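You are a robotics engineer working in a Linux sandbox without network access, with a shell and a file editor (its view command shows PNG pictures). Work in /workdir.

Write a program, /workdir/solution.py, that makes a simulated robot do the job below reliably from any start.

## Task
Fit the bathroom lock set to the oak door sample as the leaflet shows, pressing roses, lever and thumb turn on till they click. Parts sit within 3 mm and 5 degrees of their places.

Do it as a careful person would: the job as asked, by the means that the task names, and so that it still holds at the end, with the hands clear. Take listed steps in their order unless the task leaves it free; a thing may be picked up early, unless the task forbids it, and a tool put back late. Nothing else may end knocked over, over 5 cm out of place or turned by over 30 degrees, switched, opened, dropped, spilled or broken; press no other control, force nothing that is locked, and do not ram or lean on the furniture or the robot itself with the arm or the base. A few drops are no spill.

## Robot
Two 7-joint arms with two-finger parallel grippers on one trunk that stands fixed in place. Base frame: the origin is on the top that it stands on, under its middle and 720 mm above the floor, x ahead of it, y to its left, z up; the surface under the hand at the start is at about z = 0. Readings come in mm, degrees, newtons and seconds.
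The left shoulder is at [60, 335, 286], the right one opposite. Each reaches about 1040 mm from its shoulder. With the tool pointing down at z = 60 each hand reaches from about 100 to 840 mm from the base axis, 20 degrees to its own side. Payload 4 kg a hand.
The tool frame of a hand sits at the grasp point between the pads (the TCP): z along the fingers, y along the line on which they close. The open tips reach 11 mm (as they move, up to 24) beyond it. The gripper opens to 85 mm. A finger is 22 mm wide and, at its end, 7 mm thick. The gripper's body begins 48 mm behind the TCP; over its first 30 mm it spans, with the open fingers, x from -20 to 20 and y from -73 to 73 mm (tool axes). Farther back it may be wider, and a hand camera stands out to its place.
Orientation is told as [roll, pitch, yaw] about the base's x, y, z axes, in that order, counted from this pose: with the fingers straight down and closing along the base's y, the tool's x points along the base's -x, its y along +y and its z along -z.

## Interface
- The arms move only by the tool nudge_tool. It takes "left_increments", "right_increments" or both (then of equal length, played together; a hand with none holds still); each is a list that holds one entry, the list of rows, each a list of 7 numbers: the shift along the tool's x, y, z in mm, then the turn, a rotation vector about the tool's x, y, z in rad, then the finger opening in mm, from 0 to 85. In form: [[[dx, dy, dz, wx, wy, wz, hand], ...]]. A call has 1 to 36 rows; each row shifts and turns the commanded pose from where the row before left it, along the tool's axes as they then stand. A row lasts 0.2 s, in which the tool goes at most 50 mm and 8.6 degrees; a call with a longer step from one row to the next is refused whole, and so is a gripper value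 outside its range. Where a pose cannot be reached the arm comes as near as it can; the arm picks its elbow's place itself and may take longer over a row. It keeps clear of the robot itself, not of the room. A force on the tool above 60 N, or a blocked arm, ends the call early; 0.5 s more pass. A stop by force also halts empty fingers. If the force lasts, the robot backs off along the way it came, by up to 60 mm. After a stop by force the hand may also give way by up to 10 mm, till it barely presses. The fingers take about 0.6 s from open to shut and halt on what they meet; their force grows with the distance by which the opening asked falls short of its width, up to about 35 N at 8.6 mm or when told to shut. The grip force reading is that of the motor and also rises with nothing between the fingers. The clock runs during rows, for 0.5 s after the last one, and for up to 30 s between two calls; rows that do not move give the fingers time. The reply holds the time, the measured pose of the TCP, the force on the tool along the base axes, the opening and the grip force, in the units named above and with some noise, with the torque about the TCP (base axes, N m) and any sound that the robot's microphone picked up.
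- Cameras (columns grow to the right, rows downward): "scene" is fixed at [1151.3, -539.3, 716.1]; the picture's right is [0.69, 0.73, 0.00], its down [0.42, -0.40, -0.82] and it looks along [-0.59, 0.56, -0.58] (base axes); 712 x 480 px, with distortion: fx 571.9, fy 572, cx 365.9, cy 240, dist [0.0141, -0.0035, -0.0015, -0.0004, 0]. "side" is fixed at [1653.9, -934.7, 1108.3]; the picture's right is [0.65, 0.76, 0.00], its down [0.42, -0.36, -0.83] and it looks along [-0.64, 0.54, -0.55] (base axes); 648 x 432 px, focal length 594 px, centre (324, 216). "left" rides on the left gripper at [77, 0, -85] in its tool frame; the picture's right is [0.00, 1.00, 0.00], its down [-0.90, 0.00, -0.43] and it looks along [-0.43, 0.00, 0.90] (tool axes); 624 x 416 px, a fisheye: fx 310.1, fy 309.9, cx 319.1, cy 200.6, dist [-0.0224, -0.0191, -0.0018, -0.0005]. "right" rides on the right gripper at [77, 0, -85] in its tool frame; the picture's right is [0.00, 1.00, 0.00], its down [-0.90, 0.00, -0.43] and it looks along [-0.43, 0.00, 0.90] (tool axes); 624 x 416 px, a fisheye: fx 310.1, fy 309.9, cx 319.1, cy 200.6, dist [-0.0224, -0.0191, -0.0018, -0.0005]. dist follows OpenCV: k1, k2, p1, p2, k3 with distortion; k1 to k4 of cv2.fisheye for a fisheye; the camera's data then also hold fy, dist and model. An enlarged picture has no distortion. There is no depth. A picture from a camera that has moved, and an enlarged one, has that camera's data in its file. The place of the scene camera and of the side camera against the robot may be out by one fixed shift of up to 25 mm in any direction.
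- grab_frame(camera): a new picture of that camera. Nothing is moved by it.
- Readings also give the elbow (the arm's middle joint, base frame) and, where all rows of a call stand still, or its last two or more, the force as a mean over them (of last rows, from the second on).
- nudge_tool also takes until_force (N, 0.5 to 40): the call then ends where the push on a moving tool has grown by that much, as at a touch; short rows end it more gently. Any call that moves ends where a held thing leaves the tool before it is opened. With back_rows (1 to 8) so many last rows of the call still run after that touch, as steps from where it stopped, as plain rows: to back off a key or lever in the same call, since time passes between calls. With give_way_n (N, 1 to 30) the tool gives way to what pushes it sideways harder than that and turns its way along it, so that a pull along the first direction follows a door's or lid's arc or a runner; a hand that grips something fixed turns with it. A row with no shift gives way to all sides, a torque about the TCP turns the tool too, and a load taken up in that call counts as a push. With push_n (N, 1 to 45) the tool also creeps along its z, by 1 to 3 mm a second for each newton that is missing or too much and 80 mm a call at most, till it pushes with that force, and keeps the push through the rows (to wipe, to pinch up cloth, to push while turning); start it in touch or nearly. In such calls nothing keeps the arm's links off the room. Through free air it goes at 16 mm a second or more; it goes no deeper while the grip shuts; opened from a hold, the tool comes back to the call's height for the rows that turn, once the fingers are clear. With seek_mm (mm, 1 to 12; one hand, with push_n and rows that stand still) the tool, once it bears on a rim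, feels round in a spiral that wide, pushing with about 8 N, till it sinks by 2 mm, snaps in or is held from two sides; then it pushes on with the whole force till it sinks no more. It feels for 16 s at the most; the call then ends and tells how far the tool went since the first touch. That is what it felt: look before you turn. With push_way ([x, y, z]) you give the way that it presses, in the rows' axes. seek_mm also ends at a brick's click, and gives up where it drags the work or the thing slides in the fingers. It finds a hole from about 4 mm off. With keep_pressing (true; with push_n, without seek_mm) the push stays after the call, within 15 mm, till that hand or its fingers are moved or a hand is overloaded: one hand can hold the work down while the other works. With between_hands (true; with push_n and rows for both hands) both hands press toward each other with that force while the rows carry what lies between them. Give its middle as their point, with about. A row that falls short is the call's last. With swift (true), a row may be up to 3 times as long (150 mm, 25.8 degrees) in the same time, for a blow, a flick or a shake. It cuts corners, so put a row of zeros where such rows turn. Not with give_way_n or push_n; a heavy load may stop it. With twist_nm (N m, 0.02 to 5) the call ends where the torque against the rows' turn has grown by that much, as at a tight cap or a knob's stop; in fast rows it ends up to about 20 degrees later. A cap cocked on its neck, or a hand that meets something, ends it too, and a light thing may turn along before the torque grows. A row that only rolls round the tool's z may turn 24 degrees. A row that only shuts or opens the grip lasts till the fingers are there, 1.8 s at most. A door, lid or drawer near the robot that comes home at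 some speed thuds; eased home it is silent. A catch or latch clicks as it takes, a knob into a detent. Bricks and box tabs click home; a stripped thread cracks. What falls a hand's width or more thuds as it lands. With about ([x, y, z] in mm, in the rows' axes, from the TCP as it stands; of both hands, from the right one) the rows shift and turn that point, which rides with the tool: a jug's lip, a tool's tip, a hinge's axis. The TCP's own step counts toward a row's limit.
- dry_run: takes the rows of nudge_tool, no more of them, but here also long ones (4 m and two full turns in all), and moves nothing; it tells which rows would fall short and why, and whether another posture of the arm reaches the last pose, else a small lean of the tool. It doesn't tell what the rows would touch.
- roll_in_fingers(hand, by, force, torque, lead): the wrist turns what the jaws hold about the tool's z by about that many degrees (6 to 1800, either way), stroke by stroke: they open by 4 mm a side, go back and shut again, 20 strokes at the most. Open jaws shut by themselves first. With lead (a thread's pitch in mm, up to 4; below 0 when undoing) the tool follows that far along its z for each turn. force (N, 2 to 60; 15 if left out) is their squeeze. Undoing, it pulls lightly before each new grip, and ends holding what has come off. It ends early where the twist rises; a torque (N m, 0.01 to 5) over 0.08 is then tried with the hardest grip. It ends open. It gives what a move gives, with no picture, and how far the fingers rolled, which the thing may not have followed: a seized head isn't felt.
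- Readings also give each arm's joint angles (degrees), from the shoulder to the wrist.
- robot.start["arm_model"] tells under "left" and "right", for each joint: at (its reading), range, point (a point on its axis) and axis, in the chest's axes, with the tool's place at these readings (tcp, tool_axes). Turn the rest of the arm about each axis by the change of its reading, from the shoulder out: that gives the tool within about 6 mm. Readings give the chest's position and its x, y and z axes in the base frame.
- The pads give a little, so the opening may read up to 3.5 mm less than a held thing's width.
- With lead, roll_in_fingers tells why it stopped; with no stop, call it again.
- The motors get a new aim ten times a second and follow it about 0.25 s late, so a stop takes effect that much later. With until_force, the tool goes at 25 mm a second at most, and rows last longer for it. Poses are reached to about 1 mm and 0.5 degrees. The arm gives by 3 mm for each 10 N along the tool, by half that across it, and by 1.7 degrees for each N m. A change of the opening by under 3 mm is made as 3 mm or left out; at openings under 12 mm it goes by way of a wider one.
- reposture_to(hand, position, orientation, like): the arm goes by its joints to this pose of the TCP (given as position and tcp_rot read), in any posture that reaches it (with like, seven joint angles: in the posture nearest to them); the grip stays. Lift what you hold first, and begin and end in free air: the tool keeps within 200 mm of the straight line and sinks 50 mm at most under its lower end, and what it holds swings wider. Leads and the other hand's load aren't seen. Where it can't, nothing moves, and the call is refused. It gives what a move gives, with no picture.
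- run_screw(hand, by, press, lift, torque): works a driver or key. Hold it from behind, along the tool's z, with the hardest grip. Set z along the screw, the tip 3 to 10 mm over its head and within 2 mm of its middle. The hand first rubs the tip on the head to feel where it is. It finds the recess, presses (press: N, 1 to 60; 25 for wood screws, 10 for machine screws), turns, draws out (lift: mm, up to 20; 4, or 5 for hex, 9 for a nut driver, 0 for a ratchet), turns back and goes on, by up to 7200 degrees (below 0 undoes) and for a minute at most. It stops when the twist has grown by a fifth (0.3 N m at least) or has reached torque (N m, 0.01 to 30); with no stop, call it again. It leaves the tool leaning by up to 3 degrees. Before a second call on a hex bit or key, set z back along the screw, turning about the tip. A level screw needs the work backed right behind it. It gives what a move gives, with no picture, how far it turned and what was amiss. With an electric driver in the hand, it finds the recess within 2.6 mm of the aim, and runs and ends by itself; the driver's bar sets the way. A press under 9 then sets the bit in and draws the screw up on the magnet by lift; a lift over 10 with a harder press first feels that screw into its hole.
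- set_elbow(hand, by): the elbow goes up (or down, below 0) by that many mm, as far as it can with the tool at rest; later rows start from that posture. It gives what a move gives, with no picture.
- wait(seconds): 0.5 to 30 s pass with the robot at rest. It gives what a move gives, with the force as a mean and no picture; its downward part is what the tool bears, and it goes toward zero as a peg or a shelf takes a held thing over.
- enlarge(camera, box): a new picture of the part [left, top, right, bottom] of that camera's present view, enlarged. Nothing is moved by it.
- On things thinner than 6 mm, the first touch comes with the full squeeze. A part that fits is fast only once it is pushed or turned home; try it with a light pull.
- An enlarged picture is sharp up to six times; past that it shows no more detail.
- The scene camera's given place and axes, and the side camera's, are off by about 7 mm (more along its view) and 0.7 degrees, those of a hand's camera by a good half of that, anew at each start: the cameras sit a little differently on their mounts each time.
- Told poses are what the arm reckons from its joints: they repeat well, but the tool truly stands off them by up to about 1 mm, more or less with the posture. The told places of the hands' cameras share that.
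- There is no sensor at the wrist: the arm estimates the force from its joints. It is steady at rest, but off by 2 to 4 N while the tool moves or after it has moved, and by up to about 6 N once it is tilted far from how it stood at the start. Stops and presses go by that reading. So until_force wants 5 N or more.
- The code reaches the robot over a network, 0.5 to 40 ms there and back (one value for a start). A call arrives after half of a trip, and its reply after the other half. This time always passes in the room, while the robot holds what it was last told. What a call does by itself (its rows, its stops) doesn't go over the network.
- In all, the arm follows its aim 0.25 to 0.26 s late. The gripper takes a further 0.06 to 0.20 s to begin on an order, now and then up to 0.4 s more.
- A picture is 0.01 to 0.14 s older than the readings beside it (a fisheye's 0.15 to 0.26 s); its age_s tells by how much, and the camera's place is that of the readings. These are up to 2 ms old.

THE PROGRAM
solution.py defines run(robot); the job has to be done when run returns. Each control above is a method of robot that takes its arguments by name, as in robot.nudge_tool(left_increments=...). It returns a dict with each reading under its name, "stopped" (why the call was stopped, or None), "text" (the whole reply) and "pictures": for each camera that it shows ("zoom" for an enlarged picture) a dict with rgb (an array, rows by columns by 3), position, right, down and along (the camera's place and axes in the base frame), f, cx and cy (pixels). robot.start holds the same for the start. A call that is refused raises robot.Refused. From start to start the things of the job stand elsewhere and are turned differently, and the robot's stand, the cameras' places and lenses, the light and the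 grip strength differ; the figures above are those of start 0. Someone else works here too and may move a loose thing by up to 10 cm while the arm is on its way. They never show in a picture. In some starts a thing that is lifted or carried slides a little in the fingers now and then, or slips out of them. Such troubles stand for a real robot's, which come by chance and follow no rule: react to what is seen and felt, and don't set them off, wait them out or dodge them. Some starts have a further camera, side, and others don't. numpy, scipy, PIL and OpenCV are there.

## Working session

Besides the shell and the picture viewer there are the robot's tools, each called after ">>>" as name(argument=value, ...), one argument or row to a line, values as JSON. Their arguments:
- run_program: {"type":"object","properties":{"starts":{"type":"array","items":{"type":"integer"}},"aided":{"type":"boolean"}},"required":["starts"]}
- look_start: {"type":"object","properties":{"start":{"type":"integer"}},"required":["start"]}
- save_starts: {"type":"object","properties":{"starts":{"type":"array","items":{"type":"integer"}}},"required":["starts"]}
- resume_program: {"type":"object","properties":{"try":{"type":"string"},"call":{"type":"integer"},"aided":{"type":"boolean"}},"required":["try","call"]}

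Start 0 reads:
t: 0.0
left_position: [417.1, 193.5, 334.7]
left_tcp_rot: [0.0, 0.0, 0.1]
left_contact_force: [0.0, 0.0, 0.0]
left_torque: [0.0, 0.0, 0.0]
left_finger_gap: 85.0
left_grasp_force: 0.0
left_joint angles: [-2.8, 12.0, -29.3, 89.5, 5.9, 80.0, 152.9]
left_elbow: [144.1, 340.1, 698.0]
right_position: [426.6, -171.4, 336.0]
right_tcp_rot: [0.1, -0.1, 0.1]
right_contact_force: [0.0, 0.0, 0.0]
right_torque: [0.0, 0.0, 0.0]
right_finger_gap: 85.0
right_grasp_force: 0.0
right_joint angles: [-11.6, 17.6, -47.3, 86.1, 12.9, 81.8, 143.8]
right_elbow: [178.9, -361.9, 688.1]
chest position: [0.0, -0.0, 285.8]
chest axes: [[1.0, 0.0004, 0.0], [-0.0004, 1.0, 0.0], [0.0, 0.0, 1.0]]
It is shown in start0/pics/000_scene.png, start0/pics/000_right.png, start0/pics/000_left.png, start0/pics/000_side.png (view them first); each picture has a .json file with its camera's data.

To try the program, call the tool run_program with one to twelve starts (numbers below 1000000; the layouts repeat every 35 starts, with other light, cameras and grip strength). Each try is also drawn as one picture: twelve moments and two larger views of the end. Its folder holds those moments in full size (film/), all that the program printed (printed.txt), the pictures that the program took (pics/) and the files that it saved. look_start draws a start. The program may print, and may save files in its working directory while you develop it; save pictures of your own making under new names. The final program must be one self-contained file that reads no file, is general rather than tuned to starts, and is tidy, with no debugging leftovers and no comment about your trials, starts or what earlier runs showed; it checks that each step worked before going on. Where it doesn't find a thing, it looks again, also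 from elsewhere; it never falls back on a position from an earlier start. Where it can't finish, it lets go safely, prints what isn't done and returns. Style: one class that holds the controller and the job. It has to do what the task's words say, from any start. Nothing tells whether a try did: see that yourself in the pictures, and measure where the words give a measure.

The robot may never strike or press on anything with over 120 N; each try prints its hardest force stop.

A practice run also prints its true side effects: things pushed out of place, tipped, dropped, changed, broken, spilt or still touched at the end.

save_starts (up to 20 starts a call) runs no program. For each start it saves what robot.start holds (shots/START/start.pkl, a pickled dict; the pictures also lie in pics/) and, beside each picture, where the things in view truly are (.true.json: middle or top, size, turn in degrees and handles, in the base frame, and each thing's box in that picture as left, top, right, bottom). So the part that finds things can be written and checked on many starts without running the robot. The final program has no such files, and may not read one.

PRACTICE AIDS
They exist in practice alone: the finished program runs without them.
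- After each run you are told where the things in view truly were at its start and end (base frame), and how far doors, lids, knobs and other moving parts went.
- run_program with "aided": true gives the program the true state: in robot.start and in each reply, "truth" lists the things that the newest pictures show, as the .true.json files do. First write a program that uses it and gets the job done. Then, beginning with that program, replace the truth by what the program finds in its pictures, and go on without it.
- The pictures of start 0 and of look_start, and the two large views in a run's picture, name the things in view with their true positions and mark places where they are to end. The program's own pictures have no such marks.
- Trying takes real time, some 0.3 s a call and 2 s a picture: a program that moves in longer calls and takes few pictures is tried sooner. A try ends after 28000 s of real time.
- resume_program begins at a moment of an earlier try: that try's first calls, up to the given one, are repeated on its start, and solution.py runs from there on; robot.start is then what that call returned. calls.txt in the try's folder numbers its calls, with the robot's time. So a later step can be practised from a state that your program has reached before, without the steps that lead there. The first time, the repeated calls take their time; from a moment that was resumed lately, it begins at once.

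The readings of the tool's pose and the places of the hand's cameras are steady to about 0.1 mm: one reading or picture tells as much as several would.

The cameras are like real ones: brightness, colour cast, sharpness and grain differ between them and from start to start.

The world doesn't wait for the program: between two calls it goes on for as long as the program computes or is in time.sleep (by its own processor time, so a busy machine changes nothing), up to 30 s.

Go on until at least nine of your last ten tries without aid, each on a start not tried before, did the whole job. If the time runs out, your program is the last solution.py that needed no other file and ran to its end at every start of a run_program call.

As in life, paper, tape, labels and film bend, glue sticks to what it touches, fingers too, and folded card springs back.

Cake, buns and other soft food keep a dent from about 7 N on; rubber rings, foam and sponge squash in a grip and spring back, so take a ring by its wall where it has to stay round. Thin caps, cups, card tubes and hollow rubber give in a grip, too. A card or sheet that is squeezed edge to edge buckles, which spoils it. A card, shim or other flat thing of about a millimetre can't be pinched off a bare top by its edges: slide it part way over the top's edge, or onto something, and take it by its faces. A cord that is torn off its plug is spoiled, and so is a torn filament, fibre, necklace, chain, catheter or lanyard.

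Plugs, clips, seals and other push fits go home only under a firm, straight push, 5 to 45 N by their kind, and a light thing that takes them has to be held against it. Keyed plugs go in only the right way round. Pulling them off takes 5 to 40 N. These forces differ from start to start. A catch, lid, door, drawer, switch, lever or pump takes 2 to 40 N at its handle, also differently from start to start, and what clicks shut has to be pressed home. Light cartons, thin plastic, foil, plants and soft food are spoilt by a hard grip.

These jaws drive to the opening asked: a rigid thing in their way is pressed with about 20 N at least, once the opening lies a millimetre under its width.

```bash
cd /workdir; ls -laR . | head -50; cat start0/pics/*.json; nproc; free -g
```

```text
.:
total 16
drwxr-xr-x  4 agent agent 4096 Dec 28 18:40 .
drwxr-xr-x 22 root  root  4096 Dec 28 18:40 ..
drwxr-xr-x  2 agent agent 4096 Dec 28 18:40 pics
drwxr-xr-x  3 agent agent 4096 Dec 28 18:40 start0

./pics:
total 8
drwxr-xr-x 2 agent agent 4096 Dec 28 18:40 .
drwxr-xr-x 4 agent agent 4096 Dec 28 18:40 ..

./start0:
total 12
drwxr-xr-x 3 agent agent 4096 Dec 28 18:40 .
drwxr-xr-x 4 agent agent 4096 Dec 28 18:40 ..
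drwxr-xr-x 2 agent agent 4096 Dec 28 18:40 pics

./start0/pics:
total 1716
drwxr-xr-x 2 agent agent   4096 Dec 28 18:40 .
drwxr-xr-x 3 agent agent   4096 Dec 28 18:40 ..
-rw-r--r-- 1 agent agent    269 Jan  1  1970 000_left.json
-rw-r--r-- 1 agent agent 384633 Jan  1  1970 000_left.png
-rw-r--r-- 1 agent agent    272 Jan  1  1970 000_right.json
-rw-r--r-- 1 agent agent 382901 Jan  1  1970 000_right.png
-rw-r--r-- 1 agent agent    275 Jan  1  1970 000_scene.json
-rw-r--r-- 1 agent agent 539911 Jan  1  1970 000_scene.png
-rw-r--r-- 1 agent agent    197 Jan  1  1970 000_side.json
-rw-r--r-- 1 agent agent 420998 Jan  1  1970 000_side.png
{"position": [339.5, 194.0, 419.8], "right": [-0.0019, 1.0, 0.0003], "down": [0.9024, 0.0016, 0.431], "along": [0.431, 0.0011, -0.9024], "f": 310.1, "cx": 319.1, "cy": 200.6, "fy": 309.9, "dist": [-0.0224, -0.0191, -0.0018, -0.0005], "model": "fisheye", "age_s": 0.238}{"position": [350.3, -171.5, 420.5], "right": [-0.0012, 1.0, 0.0029], "down": [0.9021, -0.0002, 0.4315], "along": [0.4315, 0.0032, -0.902], "f": 310.1, "cx": 319.1, "cy": 200.6, "fy": 309.9, "dist": [-0.0224, -0.0191, -0.0018, -0.0005], "model": "fisheye", "age_s": 0.171}{"position": [1151.3, -539.3, 716.1], "right": [0.6856, 0.728, 0.0], "down": [0.4218, -0.3972, -0.8151], "along": [-0.5934, 0.5588, -0.5794], "f": 571.9, "cx": 365.9, "cy": 240.0, "fy": 572.0, "dist": [0.0141, -0.0035, -0.0015, -0.0004, 0], "model": "radial", "age_s": 0.046}{"position": [1653.9, -934.7, 1108.3], "right": [0.6477, 0.7619, 0.0], "down": [0.4201, -0.3572, -0.8342], "along": [-0.6356, 0.5403, -0.5514], "f": 593.5, "cx": 324.0, "cy": 216.0, "age_s": 0.024}2
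               total        used        free      shared  buff/cache   available
Mem:               3           0           3           0           0           3
Swap:              0           0           0
```

View /workdir/start0/pics/000_scene.png

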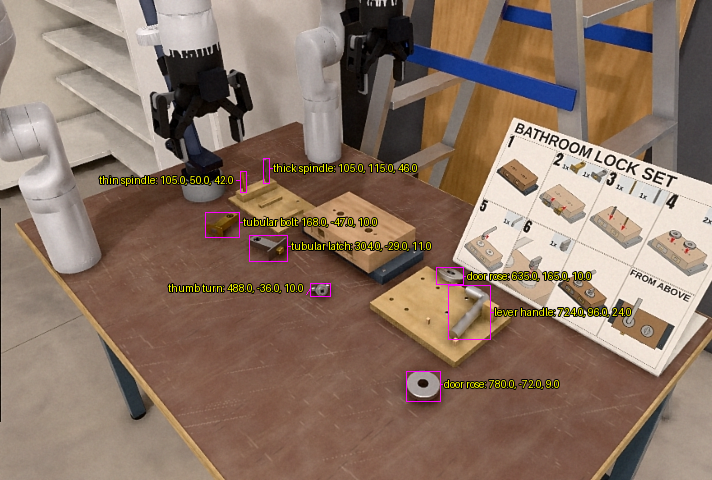

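View /workdir/start0/pics/000_right.png

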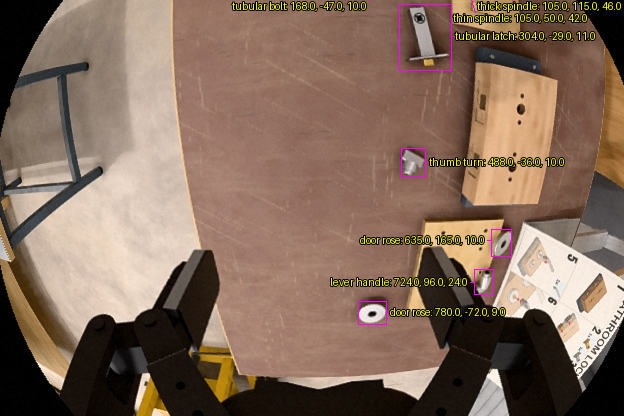

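View /workdir/start0/pics/000_left.png

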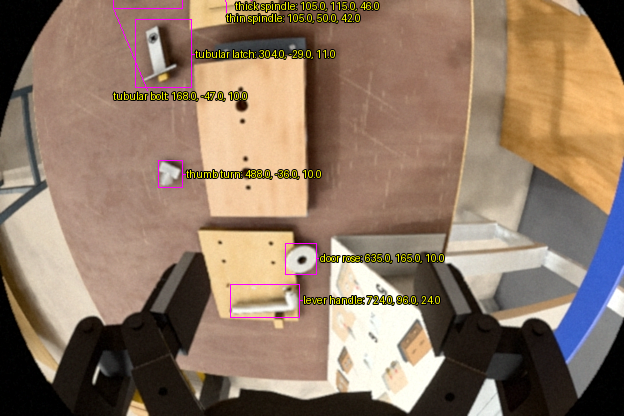

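View /workdir/start0/pics/000_side.png

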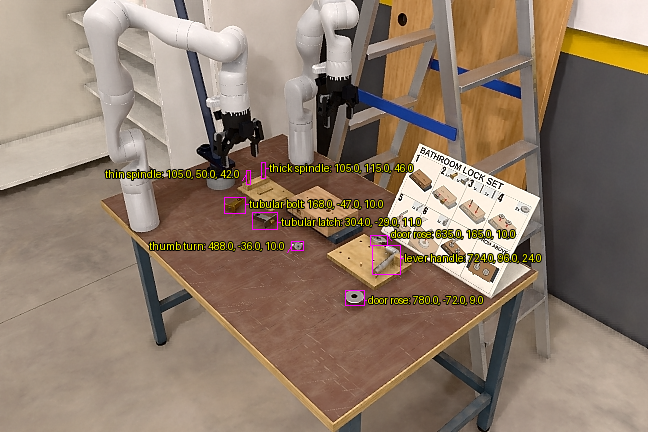

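>>> save_starts(
  starts=[0,1,2,3,4,5,6,7,8,9,10,11,12,13,14,15,16,17,18,19],
)

```text
shots/0: start.pkl, pics/000_scene.true.json, pics/000_right.true.json, pics/000_left.true.json, pics/000_side.true.json
shots/1: start.pkl, pics/000_scene.true.json, pics/000_right.true.json, pics/000_left.true.json, pics/000_side.true.json
shots/2: start.pkl, pics/000_scene.true.json, pics/000_right.true.json, pics/000_left.true.json, pics/000_side.true.json
shots/3: start.pkl, pics/000_scene.true.json, pics/000_right.true.json, pics/000_left.true.json, pics/000_side.true.json
shots/4: start.pkl, pics/000_scene.true.json, pics/000_right.true.json, pics/000_left.true.json, pics/000_side.true.json
shots/5: start.pkl, pics/000_scene.true.json, pics/000_right.true.json, pics/000_left.true.json, pics/000_side.true.json
shots/6: start.pkl, pics/000_scene.true.json, pics/000_right.true.json, pics/000_left.true.json, pics/000_side.true.json
shots/7: start.pkl, pics/000_scene.true.json, pics/000_right.true.json, pics/000_left.true.json, pics/000_side.true.json
shots/8: start.pkl, pics/000_scene.true.json, pics/000_right.true.json, pics/000_left.true.json, pics/000_side.true.json
shots/9: start.pkl, pics/000_scene.true.json, pics/000_right.true.json, pics/000_left.true.json, pics/000_side.true.json
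shots/10: start.pkl, pics/000_scene.true.json, pics/000_right.true.json, pics/000_left.true.json, pics/000_side.true.json
shots/11: start.pkl, pics/000_scene.true.json, pics/000_right.true.json, pics/000_left.true.json, pics/000_side.true.json
shots/12: start.pkl, pics/000_scene.true.json, pics/000_right.true.json, pics/000_left.true.json, pics/000_side.true.json
shots/13: start.pkl, pics/000_scene.true.json, pics/000_right.true.json, pics/000_left.true.json, pics/000_side.true.json
shots/14: start.pkl, pics/000_scene.true.json, pics/000_right.true.json, pics/000_left.true.json, pics/000_side.true.json
shots/15: start.pkl, pics/000_scene.true.json, pics/000_right.true.json, pics/000_left.true.json, pics/000_side.true.json
shots/16: start.pkl, pics/000_scene.true.json, pics/000_right.true.json, pics/000_left.true.json, pics/000_side.true.json
shots/17: start.pkl, pics/000_scene.true.json, pics/000_right.true.json, pics/000_left.true.json, pics/000_side.true.json
shots/18: start.pkl, pics/000_scene.true.json, pics/000_right.true.json, pics/000_left.true.json, pics/000_side.true.json
shots/19: start.pkl, pics/000_scene.true.json, pics/000_right.true.json, pics/000_left.true.json, pics/000_side.true.json
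```

```bash
cd /workdir; ls shots shots/0 shots/0/pics; cat shots/0/pics/*scene.true.json; python -V; python -c "
import cv2,scipy,numpy;print(cv2.__version__,scipy.__version__,numpy.__version__)"; pip list 2>/dev/null
```

```text
shots:
0
1
10
11
12
13
14
15
16
17
18
19
2
3
4
5
6
7
8
9

shots/0:
pics
start.pkl

shots/0/pics:
000_left.json
000_left.png
000_left.true.json
000_right.json
000_right.png
000_right.true.json
000_scene.json
000_scene.png
000_scene.true.json
000_side.json
000_side.png
000_side.true.json
{"time_s": 0.0, "things": [{"name": "tubular latch", "centre": [304.0, -29.0, 11.0], "size": [57.0, 84.0, 25.0], "yaw": 103.0, "tilt": 4, "foot_top_z": [-5.0, 26.0], "box": [249, 235, 287, 261]}, {"name": "thick spindle", "centre": [105.0, 115.0, 46.0], "size": [8.0, 8.0, 80.0], "yaw": 0.0, "tilt": 0, "foot_top_z": [6.0, 86.0], "box": [263, 158, 269, 183]}, {"name": "tubular bolt", "centre": [168.0, -47.0, 10.0], "size": [44.0, 75.0, 25.0], "yaw": 21.0, "tilt": 4, "foot_top_z": [-5.0, 25.0], "box": [205, 212, 239, 237]}, {"name": "thin spindle", "centre": [105.0, 50.0, 42.0], "size": [6.0, 6.0, 72.0], "yaw": 0.0, "tilt": 0, "foot_top_z": [6.0, 78.0], "box": [240, 171, 246, 192]}, {"name": "door rose", "centre": [780.0, -72.0, 9.0], "size": [52.0, 52.0, 18.0], "yaw": 76.0, "tilt": 0, "foot_top_z": [0.0, 18.0], "box": [406, 371, 440, 401]}, {"name": "door rose", "centre": [635.0, 165.0, 10.0], "size": [52.0, 52.0, 18.0], "yaw": -174.0, "tilt": 23, "foot_top_z": [-9.0, 29.0], "box": [436, 267, 463, 284]}, {"name": "lever handle", "centre": [724.0, 96.0, 24.0], "size": [21.0, 126.0, 50.0], "yaw": 8.0, "tilt": 93, "foot_top_z": [12.0, 36.0], "box": [448, 285, 490, 339]}, {"name": "thumb turn", "centre": [488.0, -36.0, 10.0], "size": [23.0, 36.0, 33.0], "yaw": 153.0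, "tilt": 112, "foot_top_z": [-6.0, 27.0], "box": [310, 283, 330, 296]}]}Python 3.13.15
4.12.0 1.16.1 2.3.5
```

>>> save_starts(
  starts=[20,21,22,23,24,25,26,27,28,29,30,31,32,33,34,35,36,37,38,39],
)

```text
shots/20: start.pkl, pics/000_scene.true.json, pics/000_right.true.json, pics/000_left.true.json, pics/000_side.true.json
shots/21: start.pkl, pics/000_scene.true.json, pics/000_right.true.json, pics/000_left.true.json, pics/000_side.true.json
shots/22: start.pkl, pics/000_scene.true.json, pics/000_right.true.json, pics/000_left.true.json, pics/000_side.true.json
shots/23: start.pkl, pics/000_scene.true.json, pics/000_right.true.json, pics/000_left.true.json, pics/000_side.true.json
shots/24: start.pkl, pics/000_scene.true.json, pics/000_right.true.json, pics/000_left.true.json, pics/000_side.true.json
shots/25: start.pkl, pics/000_scene.true.json, pics/000_right.true.json, pics/000_left.true.json, pics/000_side.true.json
shots/26: start.pkl, pics/000_scene.true.json, pics/000_right.true.json, pics/000_left.true.json, pics/000_side.true.json
shots/27: start.pkl, pics/000_scene.true.json, pics/000_right.true.json, pics/000_left.true.json, pics/000_side.true.json
shots/28: start.pkl, pics/000_scene.true.json, pics/000_right.true.json, pics/000_left.true.json, pics/000_side.true.json
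shots/29: start.pkl, pics/000_scene.true.json, pics/000_right.true.json, pics/000_left.true.json, pics/000_side.true.json
shots/30: start.pkl, pics/000_scene.true.json, pics/000_right.true.json, pics/000_left.true.json, pics/000_side.true.json
shots/31: start.pkl, pics/000_scene.true.json, pics/000_right.true.json, pics/000_left.true.json, pics/000_side.true.json
shots/32: start.pkl, pics/000_scene.true.json, pics/000_right.true.json, pics/000_left.true.json, pics/000_side.true.json
shots/33: start.pkl, pics/000_scene.true.json, pics/000_right.true.json, pics/000_left.true.json, pics/000_side.true.json
shots/34: start.pkl, pics/000_scene.true.json, pics/000_right.true.json, pics/000_left.true.json, pics/000_side.true.json
shots/35: start.pkl, pics/000_scene.true.json, pics/000_right.true.json, pics/000_left.true.json, pics/000_side.true.json
shots/36: start.pkl, pics/000_scene.true.json, pics/000_right.true.json, pics/000_left.true.json, pics/000_side.true.json
shots/37: start.pkl, pics/000_scene.true.json, pics/000_right.true.json, pics/000_left.true.json, pics/000_side.true.json
shots/38: start.pkl, pics/000_scene.true.json, pics/000_right.true.json, pics/000_left.true.json, pics/000_side.true.json
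shots/39: start.pkl, pics/000_scene.true.json, pics/000_right.true.json, pics/000_left.true.json, pics/000_side.true.json
```

```bash
cd /workdir; python -c "
import pickle,json,glob
s=pickle.load(open('shots/0/start.pkl','rb'))
for k,v in s.items():
    if k=='pictures':
        for c,p in v.items(): print(c,{a:(b if a!='rgb' else b.shape) for a,b in p.items()})
    else: print(k,repr(v))
for i in range(20):
    print('---',i)
    th={}
    for f in glob.glob(f'shots/{i}/pics/*.true.json'):
        for t in json.load(open(f))['things']:
            th[(t['name'],tuple(t['centre']))]=t
    for k in sorted(th):
        t=th[k]; print('  ',t['name'],t['centre'],t['yaw'],t['tilt'],t['foot_top_z'],[x for x in t if x not in ('name','centre','yaw','tilt','foot_top_z','size','box')] or '')
"
```

```text
stopped None
text 't: 0.0\nleft_position: [417.1, 193.5, 334.7]\nleft_tcp_rot: [0.0, 0.0, 0.1]\nleft_contact_force: [0.0, 0.0, 0.0]\nleft_torque: [0.0, 0.0, 0.0]\nleft_finger_gap: 85.0\nleft_grasp_force: 0.0\nleft_joint angles: [-2.8, 12.0, -29.3, 89.5, 5.9, 80.0, 152.9]\nleft_elbow: [144.1, 340.1, 698.0]\nright_position: [426.6, -171.4, 336.0]\nright_tcp_rot: [0.1, -0.1, 0.1]\nright_contact_force: [0.0, 0.0, 0.0]\nright_torque: [0.0, 0.0, 0.0]\nright_finger_gap: 85.0\nright_grasp_force: 0.0\nright_joint angles: [-11.6, 17.6, -47.3, 86.1, 12.9, 81.8, 143.8]\nright_elbow: [178.9, -361.9, 688.1]\nchest position: [0.0, -0.0, 285.8]\nchest axes: [[1.0, 0.0004, 0.0], [-0.0004, 1.0, 0.0], [0.0, 0.0, 1.0]]'
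t 0.0
left_position [417.1, 193.5, 334.7]
left_tcp_rot [0.0, 0.0, 0.1]
left_contact_force [0.0, 0.0, 0.0]
left_torque [0.0, 0.0, 0.0]
left_finger_gap 85.0
left_grasp_force 0.0
left_joint angles [-2.8, 12.0, -29.3, 89.5, 5.9, 80.0, 152.9]
left_elbow [144.1, 340.1, 698.0]
right_position [426.6, -171.4, 336.0]
right_tcp_rot [0.1, -0.1, 0.1]
right_contact_force [0.0, 0.0, 0.0]
right_torque [0.0, 0.0, 0.0]
right_finger_gap 85.0
right_grasp_force 0.0
right_joint angles [-11.6, 17.6, -47.3, 86.1, 12.9, 81.8, 143.8]
right_elbow [178.9, -361.9, 688.1]
chest position [0.0, -0.0, 285.8]
chest axes [[1.0, 0.0004, 0.0], [-0.0004, 1.0, 0.0], [0.0, 0.0, 1.0]]
scene {'position': array([1151.3, -539.3,  716.1]), 'right': array([0.6856, 0.728 , 0.    ]), 'down': array([ 0.4218, -0.3972, -0.8151]), 'along': array([-0.5934,  0.5588, -0.5794]), 'f': 571.9, 'cx': 365.9, 'cy': 240.0, 'fy': 572.0, 'dist': array([ 0.0141, -0.0035, -0.0015, -0.0004,  0.    ]), 'model': 'radial', 'age_s': 0.046, 'rgb': (480, 712, 3)}
right {'position': array([ 350.3, -171.5,  420.5]), 'right': array([-0.0012,  1.    ,  0.0029]), 'down': array([ 9.021e-01, -2.000e-04,  4.315e-01]), 'along': array([ 0.4315,  0.0032, -0.902 ]), 'f': 310.1, 'cx': 319.1, 'cy': 200.6, 'fy': 309.9, 'dist': array([-0.0224, -0.0191, -0.0018, -0.0005]), 'model': 'fisheye', 'age_s': 0.171, 'rgb': (416, 624, 3)}
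left {'position': array([339.5, 194. , 419.8]), 'right': array([-1.9e-03,  1.0e+00,  3.0e-04]), 'down': array([0.9024, 0.0016, 0.431 ]), 'along': array([ 0.431 ,  0.0011, -0.9024]), 'f': 310.1, 'cx': 319.1, 'cy': 200.6, 'fy': 309.9, 'dist': array([-0.0224, -0.0191, -0.0018, -0.0005]), 'model': 'fisheye', 'age_s': 0.238, 'rgb': (416, 624, 3)}
side {'position': array([1653.9, -934.7, 1108.3]), 'right': array([0.6477, 0.7619, 0.    ]), 'down': array([ 0.4201, -0.3572, -0.8342]), 'along': array([-0.6356,  0.5403, -0.5514]), 'f': 593.5, 'cx': 324.0, 'cy': 216.0, 'age_s': 0.024, 'rgb': (432, 648, 3)}
arm_model {'left': {'at': [-2.79, 12.04, -29.34, 89.48, 5.95, 80.02, 152.87], 'range': [[-175.0, 175.0], [-126.0, 126.0], [-175.0, 175.0], [2.0, 145.0], [-175.0, 175.0], [-117.0, 117.0], [-175.0, 175.0]], 'point': [[60.0, 330.0, -128.3], [59.7, 335.4, 0.0], [103.3, 343.9, 205.8], [144.3, 340.3, 412.2], [324.4, 241.3, 376.8], [417.2, 193.7, 358.5], [417.2, 193.5, 191.0]], 'axis': [[0.0, 0.0, -1.0], [-0.0487, 0.9988, 0.0], [0.2084, 0.0102, 0.978], [0.4362, 0.894, -0.1022], [0.8773, -0.4478, -0.1729], [0.4546, 0.8907, -0.0002], [0.0002, -0.0003, -1.0]], 'slides': [False, False, False, False, False, False, False], 'tcp': [417.2, 193.4, 49.0], 'tool_axes': [[-1.0, -0.0015, -0.0002], [-0.0015, 1.0, -0.0003], [0.0002, -0.0003, -1.0]]}, 'right': {'at': [-11.57, 17.63, -47.35, 86.14, 12.92, 81.79, 143.79], 'range': [[-175.0, 175.0], [-126.0, 126.0], [-175.0, 175.0], [2.0, 145.0], [-175.0, 175.0], [-117.0, 117.0], [-175.0, 175.0]], 'point': [[60.0, -330.0, -128.3], [58.9, -335.3, 0.0], [120.1, -354.3, 200.5], [179.0, -361.9, 402.5], [341.8, -234.7, 374.6], [426.3, -172.5, 359.7], [426.4, -172.0, 192.2]], 'axis': [[0.0, 0.0, 1.0], [0.2005, 0.9797, 0.0], [-0.2967, 0.0607, -0.953], [-0.5509, 0.8043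, 0.2227], [-0.7983, -0.5857, 0.1406], [-0.5914, 0.8064, 0.0014], [-0.001, -0.0025, 1.0]], 'slides': [False, False, False, False, False, False, False], 'tcp': [426.5, -171.6, 50.2], 'tool_axes': [[-1.0, -0.0007, -0.001], [-0.0008, 1.0, 0.0025], [0.001, 0.0025, -1.0]]}}
--- 0
   door rose [635.0, 165.0, 10.0] -174.0 23 [-9.0, 29.0] 
   door rose [780.0, -72.0, 9.0] 76.0 0 [0.0, 18.0] 
   lever handle [724.0, 96.0, 24.0] 8.0 93 [12.0, 36.0] 
   thick spindle [105.0, 115.0, 46.0] 0.0 0 [6.0, 86.0] 
   thin spindle [105.0, 50.0, 42.0] 0.0 0 [6.0, 78.0] 
   thumb turn [488.0, -36.0, 10.0] 153.0 112 [-6.0, 27.0] 
   tubular bolt [168.0, -47.0, 10.0] 21.0 4 [-5.0, 25.0] 
   tubular latch [304.0, -29.0, 11.0] 103.0 4 [-5.0, 26.0] 
--- 1
   door rose [540.0, -60.0, 9.0] 18.0 0 [0.0, 18.0] 
   door rose [675.0, 120.0, 14.0] 0.0 0 [5.0, 23.0] 
   lever handle [803.0, -2.0, 23.0] -89.0 94 [-4.0, 51.0] 
   lock set leaflet [793.0, 280.0, 133.0] -4.0 0 [0.0, 265.0] 
   thick spindle [155.0, 115.0, 46.0] 0.0 0 [6.0, 86.0] 
   thin spindle [155.0, 50.0, 42.0] 0.0 0 [6.0, 78.0] 
   thumb turn [683.0, -42.0, 10.0] -45.0 112 [-6.0, 27.0] 
   tubular bolt [225.0, -121.0, 10.0] -108.0 4 [-5.0, 25.0] 
   tubular latch [417.0, -88.0, 11.0] 147.0 4 [-5.0, 26.0] 
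--- 2
   door rose [541.0, 23.0, 9.0] -160.0 0 [0.0, 18.0] 
   door rose [583.0, -162.0, 9.0] -67.0 0 [0.0, 18.0] 
   lever handle [901.0, 42.0, 10.0] 73.0 93 [-2.0, 22.0] 
   thick spindle [155.0, 115.0, 46.0] 0.0 0 [6.0, 86.0] 
   thin spindle [155.0, 50.0, 42.0] 0.0 0 [6.0, 78.0] 
   thumb turn [617.0, -57.0, 10.0] -161.0 112 [-6.0, 27.0] 
   tubular bolt [311.0, 96.0, 20.0] 94.0 12 [0.0, 40.0] 
   tubular latch [291.0, -149.0, 11.0] 27.0 4 [-5.0, 26.0] 
--- 3
   door rose [442.0, 211.0, 9.0] 151.0 0 [0.0, 18.0] 
   door rose [463.0, -100.0, 9.0] 89.0 0 [0.0, 18.0] 
   lever handle [826.0, 125.0, 18.0] -76.0 93 [-3.0, 38.0] 
   lock set leaflet [780.0, 307.0, 133.0] 0.0 0 [0.0, 265.0] 
   step ladder [430.0, 650.0, 175.0] 90.0 0 [-720.0, 1070.0] 
   thick spindle [105.0, 115.0, 46.0] 0.0 0 [6.0, 86.0] 
   thin spindle [105.0, 50.0, 42.0] 0.0 0 [6.0, 78.0] 
   thumb turn [639.0, 105.0, 24.0] 116.0 112 [8.0, 41.0] 
   tubular bolt [235.0, 152.0, 13.0] 0.0 9 [-5.0, 31.0] 
   tubular latch [118.0, -37.0, 11.0] 87.0 4 [-5.0, 26.0] 
--- 4
   door rose [675.0, 35.0, 14.0] 0.0 0 [5.0, 23.0] 
   door rose [718.0, -113.0, 9.0] -101.0 0 [0.0, 18.0] 
   lever handle [833.0, 32.0, 21.0] -11.0 106 [-3.0, 46.0] 
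   lock set leaflet [779.0, 279.0, 133.0] -6.0 0 [0.0, 265.0] 
   step ladder [480.0, 650.0, 175.0] 90.0 0 [-720.0, 1070.0] 
   thick spindle [155.0, 115.0, 46.0] 0.0 0 [6.0, 86.0] 
   thin spindle [155.0, 50.0, 42.0] 0.0 0 [6.0, 78.0] 
   thumb turn [689.0, 103.0, 24.0] -70.0 112 [8.0, 41.0] 
   tubular bolt [416.0, -46.0, 10.0] 7.0 4 [-5.0, 25.0] 
   tubular latch [551.0, -27.0, 11.0] 128.0 4 [-5.0, 26.0] 
--- 5
   door rose [102.0, 72.0, 9.0] 45.0 0 [0.0, 18.0] 
   door rose [267.0, -272.0, 9.0] 56.0 0 [0.0, 18.0] 
   lever handle [233.0, 155.0, 12.0] 5.0 18 [-31.0, 55.0] 
   lock set leaflet [503.0, -256.0, 133.0] -88.0 0 [0.0, 265.0] 
   thick spindle [315.0, 445.0, 46.0] -90.0 0 [6.0, 86.0] 
   thin spindle [250.0, 445.0, 42.0] -90.0 0 [6.0, 78.0] 
   thumb turn [405.0, 2.0, 10.0] 35.0 112 [-6.0, 27.0] 
   tubular bolt [372.0, 391.0, 13.0] -107.0 9 [-5.0, 31.0] 
   tubular latch [404.0, 269.0, 11.0] 110.0 4 [-5.0, 26.0] 
--- 6
   door rose [364.0, 210.0, 9.0] -20.0 0 [0.0, 18.0] 
   door rose [637.0, -128.0, 9.0] 2.0 0 [0.0, 18.0] 
   lever handle [671.0, 44.0, 24.0] -106.0 93 [12.0, 36.0] 
   lock set leaflet [755.0, 286.0, 133.0] -2.0 0 [0.0, 265.0] 
   step ladder [430.0, 650.0, 175.0] 90.0 0 [-720.0, 1070.0] 
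   thick spindle [105.0, 115.0, 46.0] 0.0 0 [6.0, 86.0] 
   thin spindle [105.0, 50.0, 42.0] 0.0 0 [6.0, 78.0] 
   thumb turn [495.0, -45.0, 10.0] -21.0 112 [-6.0, 27.0] 
   tubular bolt [270.0, 146.0, 14.0] 16.0 8 [-4.0, 32.0] 
   tubular latch [251.0, -41.0, 11.0] -48.0 4 [-5.0, 26.0] 
--- 7
   door rose [423.0, -117.0, 9.0] -140.0 0 [0.0, 18.0] 
   door rose [494.0, -12.0, 9.0] -103.0 0 [0.0, 18.0] 
   lever handle [849.0, 142.0, 17.0] 59.0 120 [-4.0, 39.0] 
   lock set leaflet [850.0, 314.0, 133.0] 0.0 0 [0.0, 265.0] 
   step ladder [480.0, 650.0, 175.0] 90.0 0 [-720.0, 1070.0] 
   thick spindle [155.0, 115.0, 46.0] 0.0 0 [6.0, 86.0] 
   thin spindle [155.0, 50.0, 42.0] 0.0 0 [6.0, 78.0] 
   thumb turn [689.0, -66.0, 10.0] -87.0 112 [-6.0, 27.0] 
   tubular bolt [167.0, 171.0, 13.0] -82.0 10 [-6.0, 31.0] 
   tubular latch [303.0, 62.0, 22.0] 105.0 8 [3.0, 41.0] 
--- 8
   door rose [500.0, -36.0, 9.0] 81.0 0 [0.0, 18.0] 
   door rose [680.0, -138.0, 9.0] 110.0 0 [0.0, 18.0] 
   lever handle [847.0, 61.0, 14.0] -12.0 109 [-4.0, 33.0] 
   step ladder [480.0, 650.0, 175.0] 90.0 0 [-720.0, 1070.0] 
   thick spindle [155.0, 115.0, 46.0] 0.0 0 [6.0, 86.0] 
   thin spindle [155.0, 50.0, 42.0] 0.0 0 [6.0, 78.0] 
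   thumb turn [663.0, 46.0, 24.0] -160.0 112 [8.0, 41.0] 
   tubular bolt [282.0, 286.0, 10.0] 93.0 4 [-5.0, 25.0] 
   tubular latch [357.0, -54.0, 11.0] -92.0 4 [-5.0, 26.0] 
--- 9
   door rose [587.0, -51.0, 9.0] -122.0 0 [0.0, 18.0] 
   door rose [602.0, -148.0, 9.0] 157.0 0 [0.0, 18.0] 
   lever handle [798.0, 120.0, 17.0] 88.0 68 [-2.0, 37.0] 
   thick spindle [155.0, 115.0, 46.0] 0.0 0 [6.0, 86.0] 
   thin spindle [155.0, 50.0, 42.0] 0.0 0 [6.0, 78.0] 
   thumb turn [678.0, 101.0, 24.0] 139.0 112 [8.0, 41.0] 
   tubular bolt [505.0, -23.0, 10.0] -171.0 4 [-5.0, 25.0] 
   tubular latch [108.0, -54.0, 11.0] 31.0 4 [-5.0, 26.0] 
--- 10
   door rose [436.0, -36.0, 9.0] -46.0 0 [0.0, 18.0] 
   door rose [653.0, -111.0, 9.0] 174.0 0 [0.0, 18.0] 
   lever handle [829.0, -92.0, 10.0] -78.0 93 [-2.0, 22.0] 
   step ladder [480.0, 650.0, 175.0] 90.0 0 [-720.0, 1070.0] 
   thick spindle [155.0, 115.0, 46.0] 0.0 0 [6.0, 86.0] 
   thin spindle [155.0, 50.0, 42.0] 0.0 0 [6.0, 78.0] 
   thumb turn [739.0, 96.0, 24.0] 118.0 112 [8.0, 41.0] 
   tubular bolt [298.0, 211.0, 10.0] 92.0 4 [-5.0, 25.0] 
   tubular latch [551.0, -64.0, 11.0] -75.0 4 [-5.0, 26.0] 
--- 11
   door rose [608.0, 32.0, 9.0] 106.0 21 [-8.0, 27.0] 
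   door rose [674.0, -93.0, 9.0] 143.0 0 [0.0, 18.0] 
   lever handle [812.0, 133.0, 24.0] 87.0 93 [12.0, 36.0] 
   lock set leaflet [814.0, 303.0, 133.0] -3.0 0 [0.0, 265.0] 
   step ladder [480.0, 650.0, 175.0] 90.0 0 [-720.0, 1070.0] 
   thick spindle [155.0, 115.0, 46.0] 0.0 0 [6.0, 86.0] 
   thin spindle [155.0, 50.0, 42.0] 0.0 0 [6.0, 78.0] 
   thumb turn [856.0, 17.0, 10.0] 45.0 112 [-6.0, 27.0] 
   tubular bolt [426.0, 217.0, 10.0] 62.0 4 [-5.0, 25.0] 
   tubular latch [434.0, -48.0, 11.0] 153.0 4 [-5.0, 26.0] 
--- 12
   door rose [579.0, -22.0, 9.0] 108.0 0 [0.0, 18.0] 
   door rose [789.0, -28.0, 9.0] 120.0 0 [0.0, 18.0] 
   lever handle [688.0, 116.0, 24.0] -160.0 93 [12.0, 36.0] 
   lock set leaflet [828.0, 301.0, 133.0] 0.0 0 [0.0, 265.0] 
   step ladder [480.0, 650.0, 175.0] 90.0 0 [-720.0, 1070.0] 
   thick spindle [155.0, 115.0, 46.0] 0.0 0 [6.0, 86.0] 
   thin spindle [155.0, 50.0, 42.0] 0.0 0 [6.0, 78.0] 
   thumb turn [417.0, -5.0, 10.0] 30.0 112 [-6.0, 27.0] 
   tubular bolt [487.0, -43.0, 10.0] -155.0 4 [-5.0, 25.0] 
   tubular latch [326.0, -121.0, 11.0] 23.0 4 [-5.0, 26.0] 
--- 13
   door rose [532.0, -57.0, 9.0] -18.0 0 [0.0, 18.0] 
   door rose [618.0, -59.0, 9.0] 100.0 0 [0.0, 18.0] 
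   lever handle [795.0, 120.0, 17.0] 89.0 68 [-2.0, 37.0] 
   step ladder [480.0, 650.0, 175.0] 90.0 0 [-720.0, 1070.0] 
   thick spindle [155.0, 115.0, 46.0] 0.0 0 [6.0, 86.0] 
   thin spindle [155.0, 50.0, 42.0] 0.0 0 [6.0, 78.0] 
   thumb turn [645.0, 75.0, 24.0] -90.0 112 [8.0, 41.0] 
   tubular bolt [277.0, 265.0, 10.0] -4.0 4 [-5.0, 25.0] 
   tubular latch [267.0, -180.0, 11.0] -69.0 4 [-5.0, 26.0] 
--- 14
   door rose [474.0, 207.0, 9.0] 12.0 0 [0.0, 18.0] 
   door rose [507.0, -26.0, 9.0] 46.0 0 [0.0, 18.0] 
   lever handle [754.0, 130.0, 24.0] 100.0 93 [12.0, 36.0] 
   lock set leaflet [748.0, 305.0, 133.0] -1.0 0 [0.0, 265.0] 
   step ladder [480.0, 650.0, 175.0] 90.0 0 [-720.0, 1070.0] 
   thick spindle [155.0, 115.0, 46.0] 0.0 0 [6.0, 86.0] 
   thin spindle [155.0, 50.0, 42.0] 0.0 0 [6.0, 78.0] 
   thumb turn [727.0, -36.0, 10.0] -132.0 112 [-6.0, 27.0] 
   tubular bolt [65.0, 139.0, 10.0] -28.0 4 [-5.0, 25.0] 
   tubular latch [385.0, -119.0, 11.0] -85.0 4 [-5.0, 26.0] 
--- 15
   door rose [398.0, -25.0, 9.0] -141.0 0 [0.0, 18.0] 
   door rose [719.0, -34.0, 9.0] -106.0 0 [0.0, 18.0] 
   lever handle [813.0, 19.0, 17.0] 11.0 68 [-2.0, 37.0] 
   lock set leaflet [839.0, 271.0, 133.0] -2.0 0 [0.0, 265.0] 
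   step ladder [480.0, 650.0, 175.0] 90.0 0 [-720.0, 1070.0] 
   thick spindle [155.0, 115.0, 46.0] 0.0 0 [6.0, 86.0] 
   thin spindle [155.0, 50.0, 42.0] 0.0 0 [6.0, 78.0] 
   thumb turn [550.0, -27.0, 10.0] -95.0 112 [-6.0, 27.0] 
   tubular bolt [326.0, 193.0, 10.0] 2.0 4 [-5.0, 25.0] 
   tubular latch [347.0, -164.0, 11.0] 119.0 4 [-5.0, 26.0] 
--- 16
   door rose [511.0, -16.0, 9.0] -156.0 0 [0.0, 18.0] 
   door rose [547.0, -135.0, 9.0] -50.0 0 [0.0, 18.0] 
   lever handle [829.0, 83.0, 24.0] 98.0 93 [12.0, 36.0] 
   step ladder [480.0, 650.0, 175.0] 90.0 0 [-720.0, 1070.0] 
   thick spindle [155.0, 115.0, 46.0] 0.0 0 [6.0, 86.0] 
   thin spindle [155.0, 50.0, 42.0] 0.0 0 [6.0, 78.0] 
   thumb turn [710.0, 169.0, 13.0] 72.0 80 [-9.0, 35.0] 
   tubular bolt [160.0, 291.0, 10.0] -163.0 4 [-5.0, 25.0] 
   tubular latch [240.0, -110.0, 11.0] -110.0 4 [-5.0, 26.0] 
--- 17
   door rose [577.0, -17.0, 9.0] -108.0 0 [0.0, 18.0] 
   door rose [807.0, -55.0, 9.0] -82.0 0 [0.0, 18.0] 
   lever handle [802.0, 103.0, 24.0] 56.0 93 [12.0, 36.0] 
   thick spindle [205.0, 115.0, 46.0] 0.0 0 [6.0, 86.0] 
   thin spindle [205.0, 50.0, 42.0] 0.0 0 [6.0, 78.0] 
   thumb turn [681.0, -50.0, 10.0] 71.0 112 [-6.0, 27.0] 
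   tubular bolt [246.0, 218.0, 10.0] 119.0 4 [-5.0, 25.0] 
   tubular latch [367.0, -127.0, 11.0] -46.0 4 [-5.0, 26.0] 
--- 18
   door rose [515.0, -113.0, 9.0] 114.0 0 [0.0, 18.0] 
   door rose [846.0, 9.0, 10.0] 79.0 23 [-9.0, 29.0] 
   lever handle [901.0, 103.0, 11.0] 70.0 97 [-2.0, 25.0] 
   step ladder [480.0, 650.0, 175.0] 90.0 0 [-720.0, 1070.0] 
   thick spindle [155.0, 115.0, 46.0] 0.0 0 [6.0, 86.0] 
   thin spindle [155.0, 50.0, 42.0] 0.0 0 [6.0, 78.0] 
   thumb turn [694.0, 112.0, 24.0] 65.0 112 [8.0, 41.0] 
   tubular bolt [261.0, 37.0, 16.0] 36.0 10 [0.0, 32.0] 
   tubular latch [405.0, 240.0, 11.0] 97.0 4 [-5.0, 26.0] 
--- 19
   door rose [461.0, -3.0, 9.0] 89.0 0 [0.0, 18.0] 
   door rose [560.0, -59.0, 9.0] -145.0 0 [0.0, 18.0] 
   lever handle [645.0, 72.0, 24.0] -61.0 93 [12.0, 36.0] 
   step ladder [480.0, 650.0, 175.0] 90.0 0 [-720.0, 1070.0] 
   thick spindle [155.0, 115.0, 46.0] 0.0 0 [6.0, 86.0] 
   thin spindle [155.0, 50.0, 42.0] 0.0 0 [6.0, 78.0] 
   thumb turn [814.0, 62.0, 24.0] 109.0 112 [8.0, 41.0] 
   tubular bolt [312.0, -51.0, 10.0] 119.0 4 [-5.0, 25.0] 
   tubular latch [311.0, 181.0, 13.0] 42.0 9 [-7.0, 33.0] 
```

```bash
cd /workdir; python -c "
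import pickle,json,glob
for i in range(20,40):
    print('---',i)
    th={}
    for f in glob.glob(f'shots/{i}/pics/*.true.json'):
        for t in json.load(open(f))['things']:
            th[(t['name'],tuple(t['centre']))]=t
    print('; '.join('%s %s %d %d'%(th[k]['name'].split()[-1],[int(x) for x in th[k]['centre']],th[k]['yaw'],th[k]['tilt']) for k in sorted(th)))
"
cat > solution.py <<'E'
import numpy as np
def run(robot):
    for cam,box in [('scene',[450,110,712,380]),('scene',[490,130,610,220]),('scene',[590,160,712,290]),('scene',[455,190,575,290]),('scene',[545,250,690,370]),('scene',[190,150,330,270]),('scene',[290,180,430,305]),('scene',[365,255,515,410])]:
        r=robot.enlarge(camera=cam,box=box)
        print(r['text'], {k:(v if k!='rgb' else v.shape) for k,v in r['pictures']['zoom'].items()})
    r=robot.enlarge(camera='left',box=[190,30,320,220])
    print(r['text'], {k:(v if k!='rgb' else v.shape) for k,v in r['pictures']['zoom'].items()})
    r=robot.nudge_tool(left_increments=[[[0,0,10,0,0,0,85]]])
    print(r['text'],r.keys(),r['pictures'].keys())
    r=robot.dry_run(left_increments=[[[0,0,10,0,0,0,85]]])
    print(r)
    r=robot.dry_run(left_increments=[[[-900,0,10,0,0,0,85]]])
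    print(r)
    print(dir(robot))
E
```

```text
--- 20
rose [307, -60, 9] -97 0; rose [625, 120, 14] 0 0; handle [445, -58, 10] -123 93; spindle [105, 115, 46] 0 0; spindle [105, 50, 42] 0 0; turn [845, 68, 10] -175 112; bolt [208, 10, 13] 95 9; latch [252, 99, 22] 122 8
--- 21
rose [533, -141, 9] -11 0; rose [630, 51, 12] -90 19; handle [789, 32, 24] 128 92; ladder [480, 650, 175] 90 0; spindle [155, 115, 46] 0 0; spindle [155, 50, 42] 0 0; turn [683, 128, 24] 159 112; bolt [254, 170, 13] 147 1; latch [444, -70, 11] 175 4
--- 22
rose [284, -162, 9] -46 0; rose [483, 18, 9] -14 0; handle [638, -341, 10] 93 93; leaflet [757, -169, 133] -46 0; ladder [728, 332, 175] 45 0; spindle [120, 184, 46] -45 0; spindle [74, 138, 42] -45 0; turn [518, -277, 24] -80 112; bolt [170, -100, 10] 98 4; latch [232, 286, 11] 6 4
--- 23
rose [492, -106, 9] -136 0; rose [884, -19, 9] 115 0; handle [786, 216, 23] 90 152; ladder [480, 650, 175] 90 0; spindle [155, 115, 46] 0 0; spindle [155, 50, 42] 0 0; turn [497, 22, 10] -88 112; bolt [261, 209, 10] -126 4; latch [406, 277, 11] 29 4
--- 24
rose [466, 210, 9] -152 0; rose [538, -5, 9] 102 0; handle [882, -5, 10] 161 93; ladder [480, 650, 175] 90 0; spindle [155, 115, 46] 0 0; spindle [155, 50, 42] 0 0; turn [624, 151, 13] -180 84; bolt [182, 201, 10] -87 4; latch [232, -12, 13] 8 1
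--- 25
rose [651, -136, 9] 81 0; rose [896, 44, 9] -8 0; handle [738, 162, 20] 90 136; ladder [480, 650, 175] 90 0; spindle [155, 115, 46] 0 0; spindle [155, 50, 42] 0 0; turn [764, 54, 24] -15 112; bolt [226, 158, 13] 60 9; latch [232, 262, 11] -37 4
--- 26
rose [430, -60, 9] 26 0; rose [575, 214, 9] 63 0; handle [590, -7, 24] -97 165; ladder [480, 650, 175] 90 0; spindle [155, 115, 46] 0 0; spindle [155, 50, 42] 0 0; turn [754, -29, 10] -87 112; bolt [451, 213, 10] -71 4; latch [105, 213, 11] -111 4
--- 27
rose [510, -8, 9] 176 0; rose [532, 209, 9] -18 0; handle [744, 117, 24] 105 93; spindle [155, 115, 46] 0 0; spindle [155, 50, 42] 0 0; turn [725, -47, 10] 13 112; bolt [421, -20, 10] 112 4; latch [434, -167, 11] -139 4
--- 28
rose [450, 3, 9] -74 0; rose [745, -122, 9] 68 0; handle [479, 4, 10] 163 93; spindle [155, 115, 46] 0 0; spindle [155, 50, 42] 0 0; turn [836, 167, 13] 89 87; bolt [204, -55, 10] 39 4; latch [317, -67, 11] -154 4
--- 29
rose [530, -36, 9] -3 0; rose [922, 58, 9] 116 0; handle [745, 111, 24] -26 90; ladder [480, 650, 175] 90 0; spindle [155, 115, 46] 0 0; spindle [155, 50, 42] 0 0; turn [685, 87, 24] 48 112; bolt [432, 10, 10] 14 4; latch [244, 123, 17] 55 4
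--- 30
rose [553, -30, 9] -114 0; rose [560, -110, 9] -11 0; handle [794, 124, 24] 117 93; ladder [480, 650, 175] 90 0; spindle [155, 115, 46] 0 0; spindle [155, 50, 42] 0 0; turn [681, 111, 24] -46 112; bolt [373, -27, 10] 46 4; latch [287, 131, 17] 70 4
--- 31
rose [657, -127, 9] 58 0; rose [810, -23, 11] 86 7; handle [846, 102, 24] 58 90; spindle [155, 115, 46] 0 0; spindle [155, 50, 42] 0 0; turn [733, 77, 24] -122 112; bolt [286, 125, 18] 126 22; latch [508, -89, 11] -133 4
--- 32
rose [490, -65, 9] -56 0; rose [529, 217, 9] 65 0; handle [788, 50, 18] -78 80; ladder [430, 650, 175] 90 0; spindle [105, 115, 46] 0 0; spindle [105, 50, 42] 0 0; turn [713, -29, 10] 3 112; bolt [330, -139, 10] -99 4; latch [280, 273, 11] -177 4
--- 33
rose [522, 9, 9] -78 0; rose [585, -114, 9] -37 0; handle [852, 85, 24] 169 165; spindle [155, 115, 46] 0 0; spindle [155, 50, 42] 0 0; turn [691, 142, 24] 8 112; bolt [427, -72, 10] 149 4; latch [114, -53, 11] -138 4
--- 34
rose [454, -12, 9] 32 0; rose [547, -10, 9] -139 0; handle [936, 158, 13] 26 105; ladder [480, 650, 175] 90 0; spindle [155, 115, 46] 0 0; spindle [155, 50, 42] 0 0; turn [725, 1, 19] -87 90; bolt [283, -105, 10] 150 4; latch [208, 196, 11] 132 4
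--- 35
rose [635, 165, 10] -174 23; rose [780, -72, 9] 76 0; handle [724, 96, 24] 8 93; ladder [430, 650, 175] 90 0; spindle [105, 115, 46] 0 0; spindle [105, 50, 42] 0 0; turn [488, -36, 10] 153 112; bolt [168, -47, 10] 21 4; latch [304, -29, 11] 103 4
--- 36
rose [540, -60, 9] 18 0; rose [675, 120, 14] 0 0; handle [803, -2, 23] -89 94; leaflet [793, 280, 133] -4 0; spindle [155, 115, 46] 0 0; spindle [155, 50, 42] 0 0; turn [683, -42, 10] -45 112; bolt [225, -121, 10] -108 4; latch [417, -88, 11] 147 4
--- 37
rose [541, 23, 9] -160 0; rose [583, -162, 9] -67 0; handle [901, 42, 10] 73 93; leaflet [837, 301, 133] 5 0; ladder [480, 650, 175] 90 0; spindle [155, 115, 46] 0 0; spindle [155, 50, 42] 0 0; turn [617, -57, 10] -161 112; bolt [311, 96, 20] 94 12; latch [291, -149, 11] 27 4
--- 38
rose [442, 211, 9] 151 0; rose [463, -100, 9] 89 0; handle [826, 125, 18] -76 93; leaflet [780, 307, 133] 0 0; ladder [430, 650, 175] 90 0; spindle [105, 115, 46] 0 0; spindle [105, 50, 42] 0 0; turn [639, 105, 24] 116 112; bolt [235, 152, 13] 0 9; latch [118, -37, 11] 87 4
--- 39
rose [675, 35, 14] 0 0; rose [718, -113, 9] -101 0; handle [833, 32, 21] -11 106; leaflet [779, 279, 133] -6 0; spindle [155, 115, 46] 0 0; spindle [155, 50, 42] 0 0; turn [689, 103, 24] -70 112; bolt [416, -46, 10] 7 4; latch [551, -27, 11] 128 4
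```

>>> run_program(
  starts=[0],
  aided=true,
)

```text
start 0: the program ran to its end; ended at 1 s after 12 calls; force stops 0; side effects: none; picture: runs/003_start0/film.png
truly, at the start (base frame, mm): tubular latch middle [304.0, -29.0, 11.0], turned 103.0 degrees; thick spindle middle [105.0, 115.0, 46.0], turned 0.0 degrees; tubular bolt middle [168.0, -47.0, 10.0], turned 21.0 degrees; thin spindle middle [105.0, 50.0, 42.0], turned 0.0 degrees; door rose middle [780.0, -72.0, 9.0], turned 76.0 degrees; door rose middle [635.0, 165.0, 10.0], turned -174.0 degrees; lever handle middle [724.0, 96.0, 24.0], turned 8.0 degrees; thumb turn middle [488.0, -36.0, 10.0], turned 153.0 degrees
truly, at the end (base frame, mm): tubular latch middle [304.0, -29.0, 11.0], turned 103.0 degrees; thick spindle middle [105.0, 115.0, 46.0], turned 0.0 degrees; tubular bolt middle [168.0, -47.0, 10.0], turned 21.0 degrees; thin spindle middle [105.0, 50.0, 42.0], turned 0.0 degrees; door rose middle [780.0, -72.0, 9.0], turned 76.0 degrees; door rose middle [635.0, 165.0, 10.0], turned -174.0 degrees; lever handle middle [724.0, 96.0, 24.0], turned 8.0 degrees; thumb turn middle [488.0, -36.0, 10.0], turned 153.0 degrees
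centre': [780.0, -72.0, 9.0], 'size': [52.0, 52.0, 18.0], 'yaw': 76.0, 'tilt': 0, 'foot_top_z': [0.0, 18.0]}, {'name': 'door rose', 'centre': [635.0, 165.0, 10.0], 'size': [52.0, 52.0, 18.0], 'yaw': -174.0, 'tilt': 23, 'foot_top_z': [-9.0, 29.0]}, {'name': 'lever handle', 'centre': [724.0, 96.0, 24.0], 'size': [21.0, 126.0, 50.0], 'yaw': 8.0, 'tilt': 93, 'foot_top_z': [12.0, 36.0]}, {'name': 'thumb turn', 'centre': [488.0, -36.0, 10.0], 'size': [23.0, 36.0, 33.0], 'yaw': 153.0, 'tilt': 112, 'foot_top_z': [-6.0, 27.0]}], 'pictures': {}}
{'stopped': None, 'text': 'left hand would fall short: row 1 (row 1: joint 4, 6 at its end (1 is at the shoulder); short by 623.0 mm and 0.0 degrees; no clear posture reaches the last pose from here)', 'left hand would fall short': 'row 1 (row 1: joint 4, 6 at its end (1 is at the shoulder); short by 623.0 mm and 0.0 degrees; no clear posture reaches the last pose from here)', 'truth': [{'name': 'tubular latch', 'centre': [304.0, -29.0, 11.0], 'size': [57.0, 84.0, 25.0], 'yaw': 103.0, 'tilt': 4, 'foot_top_z': [-5.0, 26.0]}, {'name': 'thick spindle', 'centre': [105.0, 115.0, 46.0], 'size': [8.0, 8.0, 80.0], 'yaw': 0.0, 'tilt': 0, 'foot_top_z': [6.0, 86.0]}, {'name': 'tubular bolt', 'centre': [168.0, -47.0, 10.0], 'size': [44.0, 75.0, 25.0], 'yaw': 21.0, 'tilt': 4, 'foot_top_z': [-5.0, 25.0]}, {'name': 'thin spindle', 'centre': [105.0, 50.0, 42.0], 'size': [6.0, 6.0, 72.0], 'yaw': 0.0, 'tilt': 0, 'foot_top_z': [6.0, 78.0]}, {'name': 'door rose', 'centre': [780.0, -72.0, 9.0], 'size': [52.0, 52.0, 18.0], 'yaw': 76.0, 'tilt': 0, 'foot_top_z': [0.0, 18.0]}, {'name': 'door rose', 'centre': [635.0, 165.0, 10.0], 'size': [52.0, 52.0, 18.0], 'yaw': -174.0, 'tilt': 23, 'foot_top_z': [-9.0, 29.0]}, {'name': 'lever handle', 'centre': [724.0, 96.0, 24.0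], 'size': [21.0, 126.0, 50.0], 'yaw': 8.0, 'tilt': 93, 'foot_top_z': [12.0, 36.0]}, {'name': 'thumb turn', 'centre': [488.0, -36.0, 10.0], 'size': [23.0, 36.0, 33.0], 'yaw': 153.0, 'tilt': 112, 'foot_top_z': [-6.0, 27.0]}], 'pictures': {}}
['Refused', '__class__', '__delattr__', '__dict__', '__dir__', '__doc__', '__eq__', '__firstlineno__', '__format__', '__ge__', '__getattr__', '__getattribute__', '__getstate__', '__gt__', '__hash__', '__init__', '__init_subclass__', '__le__', '__lt__', '__module__', '__ne__', '__new__', '__reduce__', '__reduce_ex__', '__repr__', '__setattr__', '__sizeof__', '__static_attributes__', '__str__', '__subclasshook__', '__weakref__', '_answer', '_n', 'start']
```

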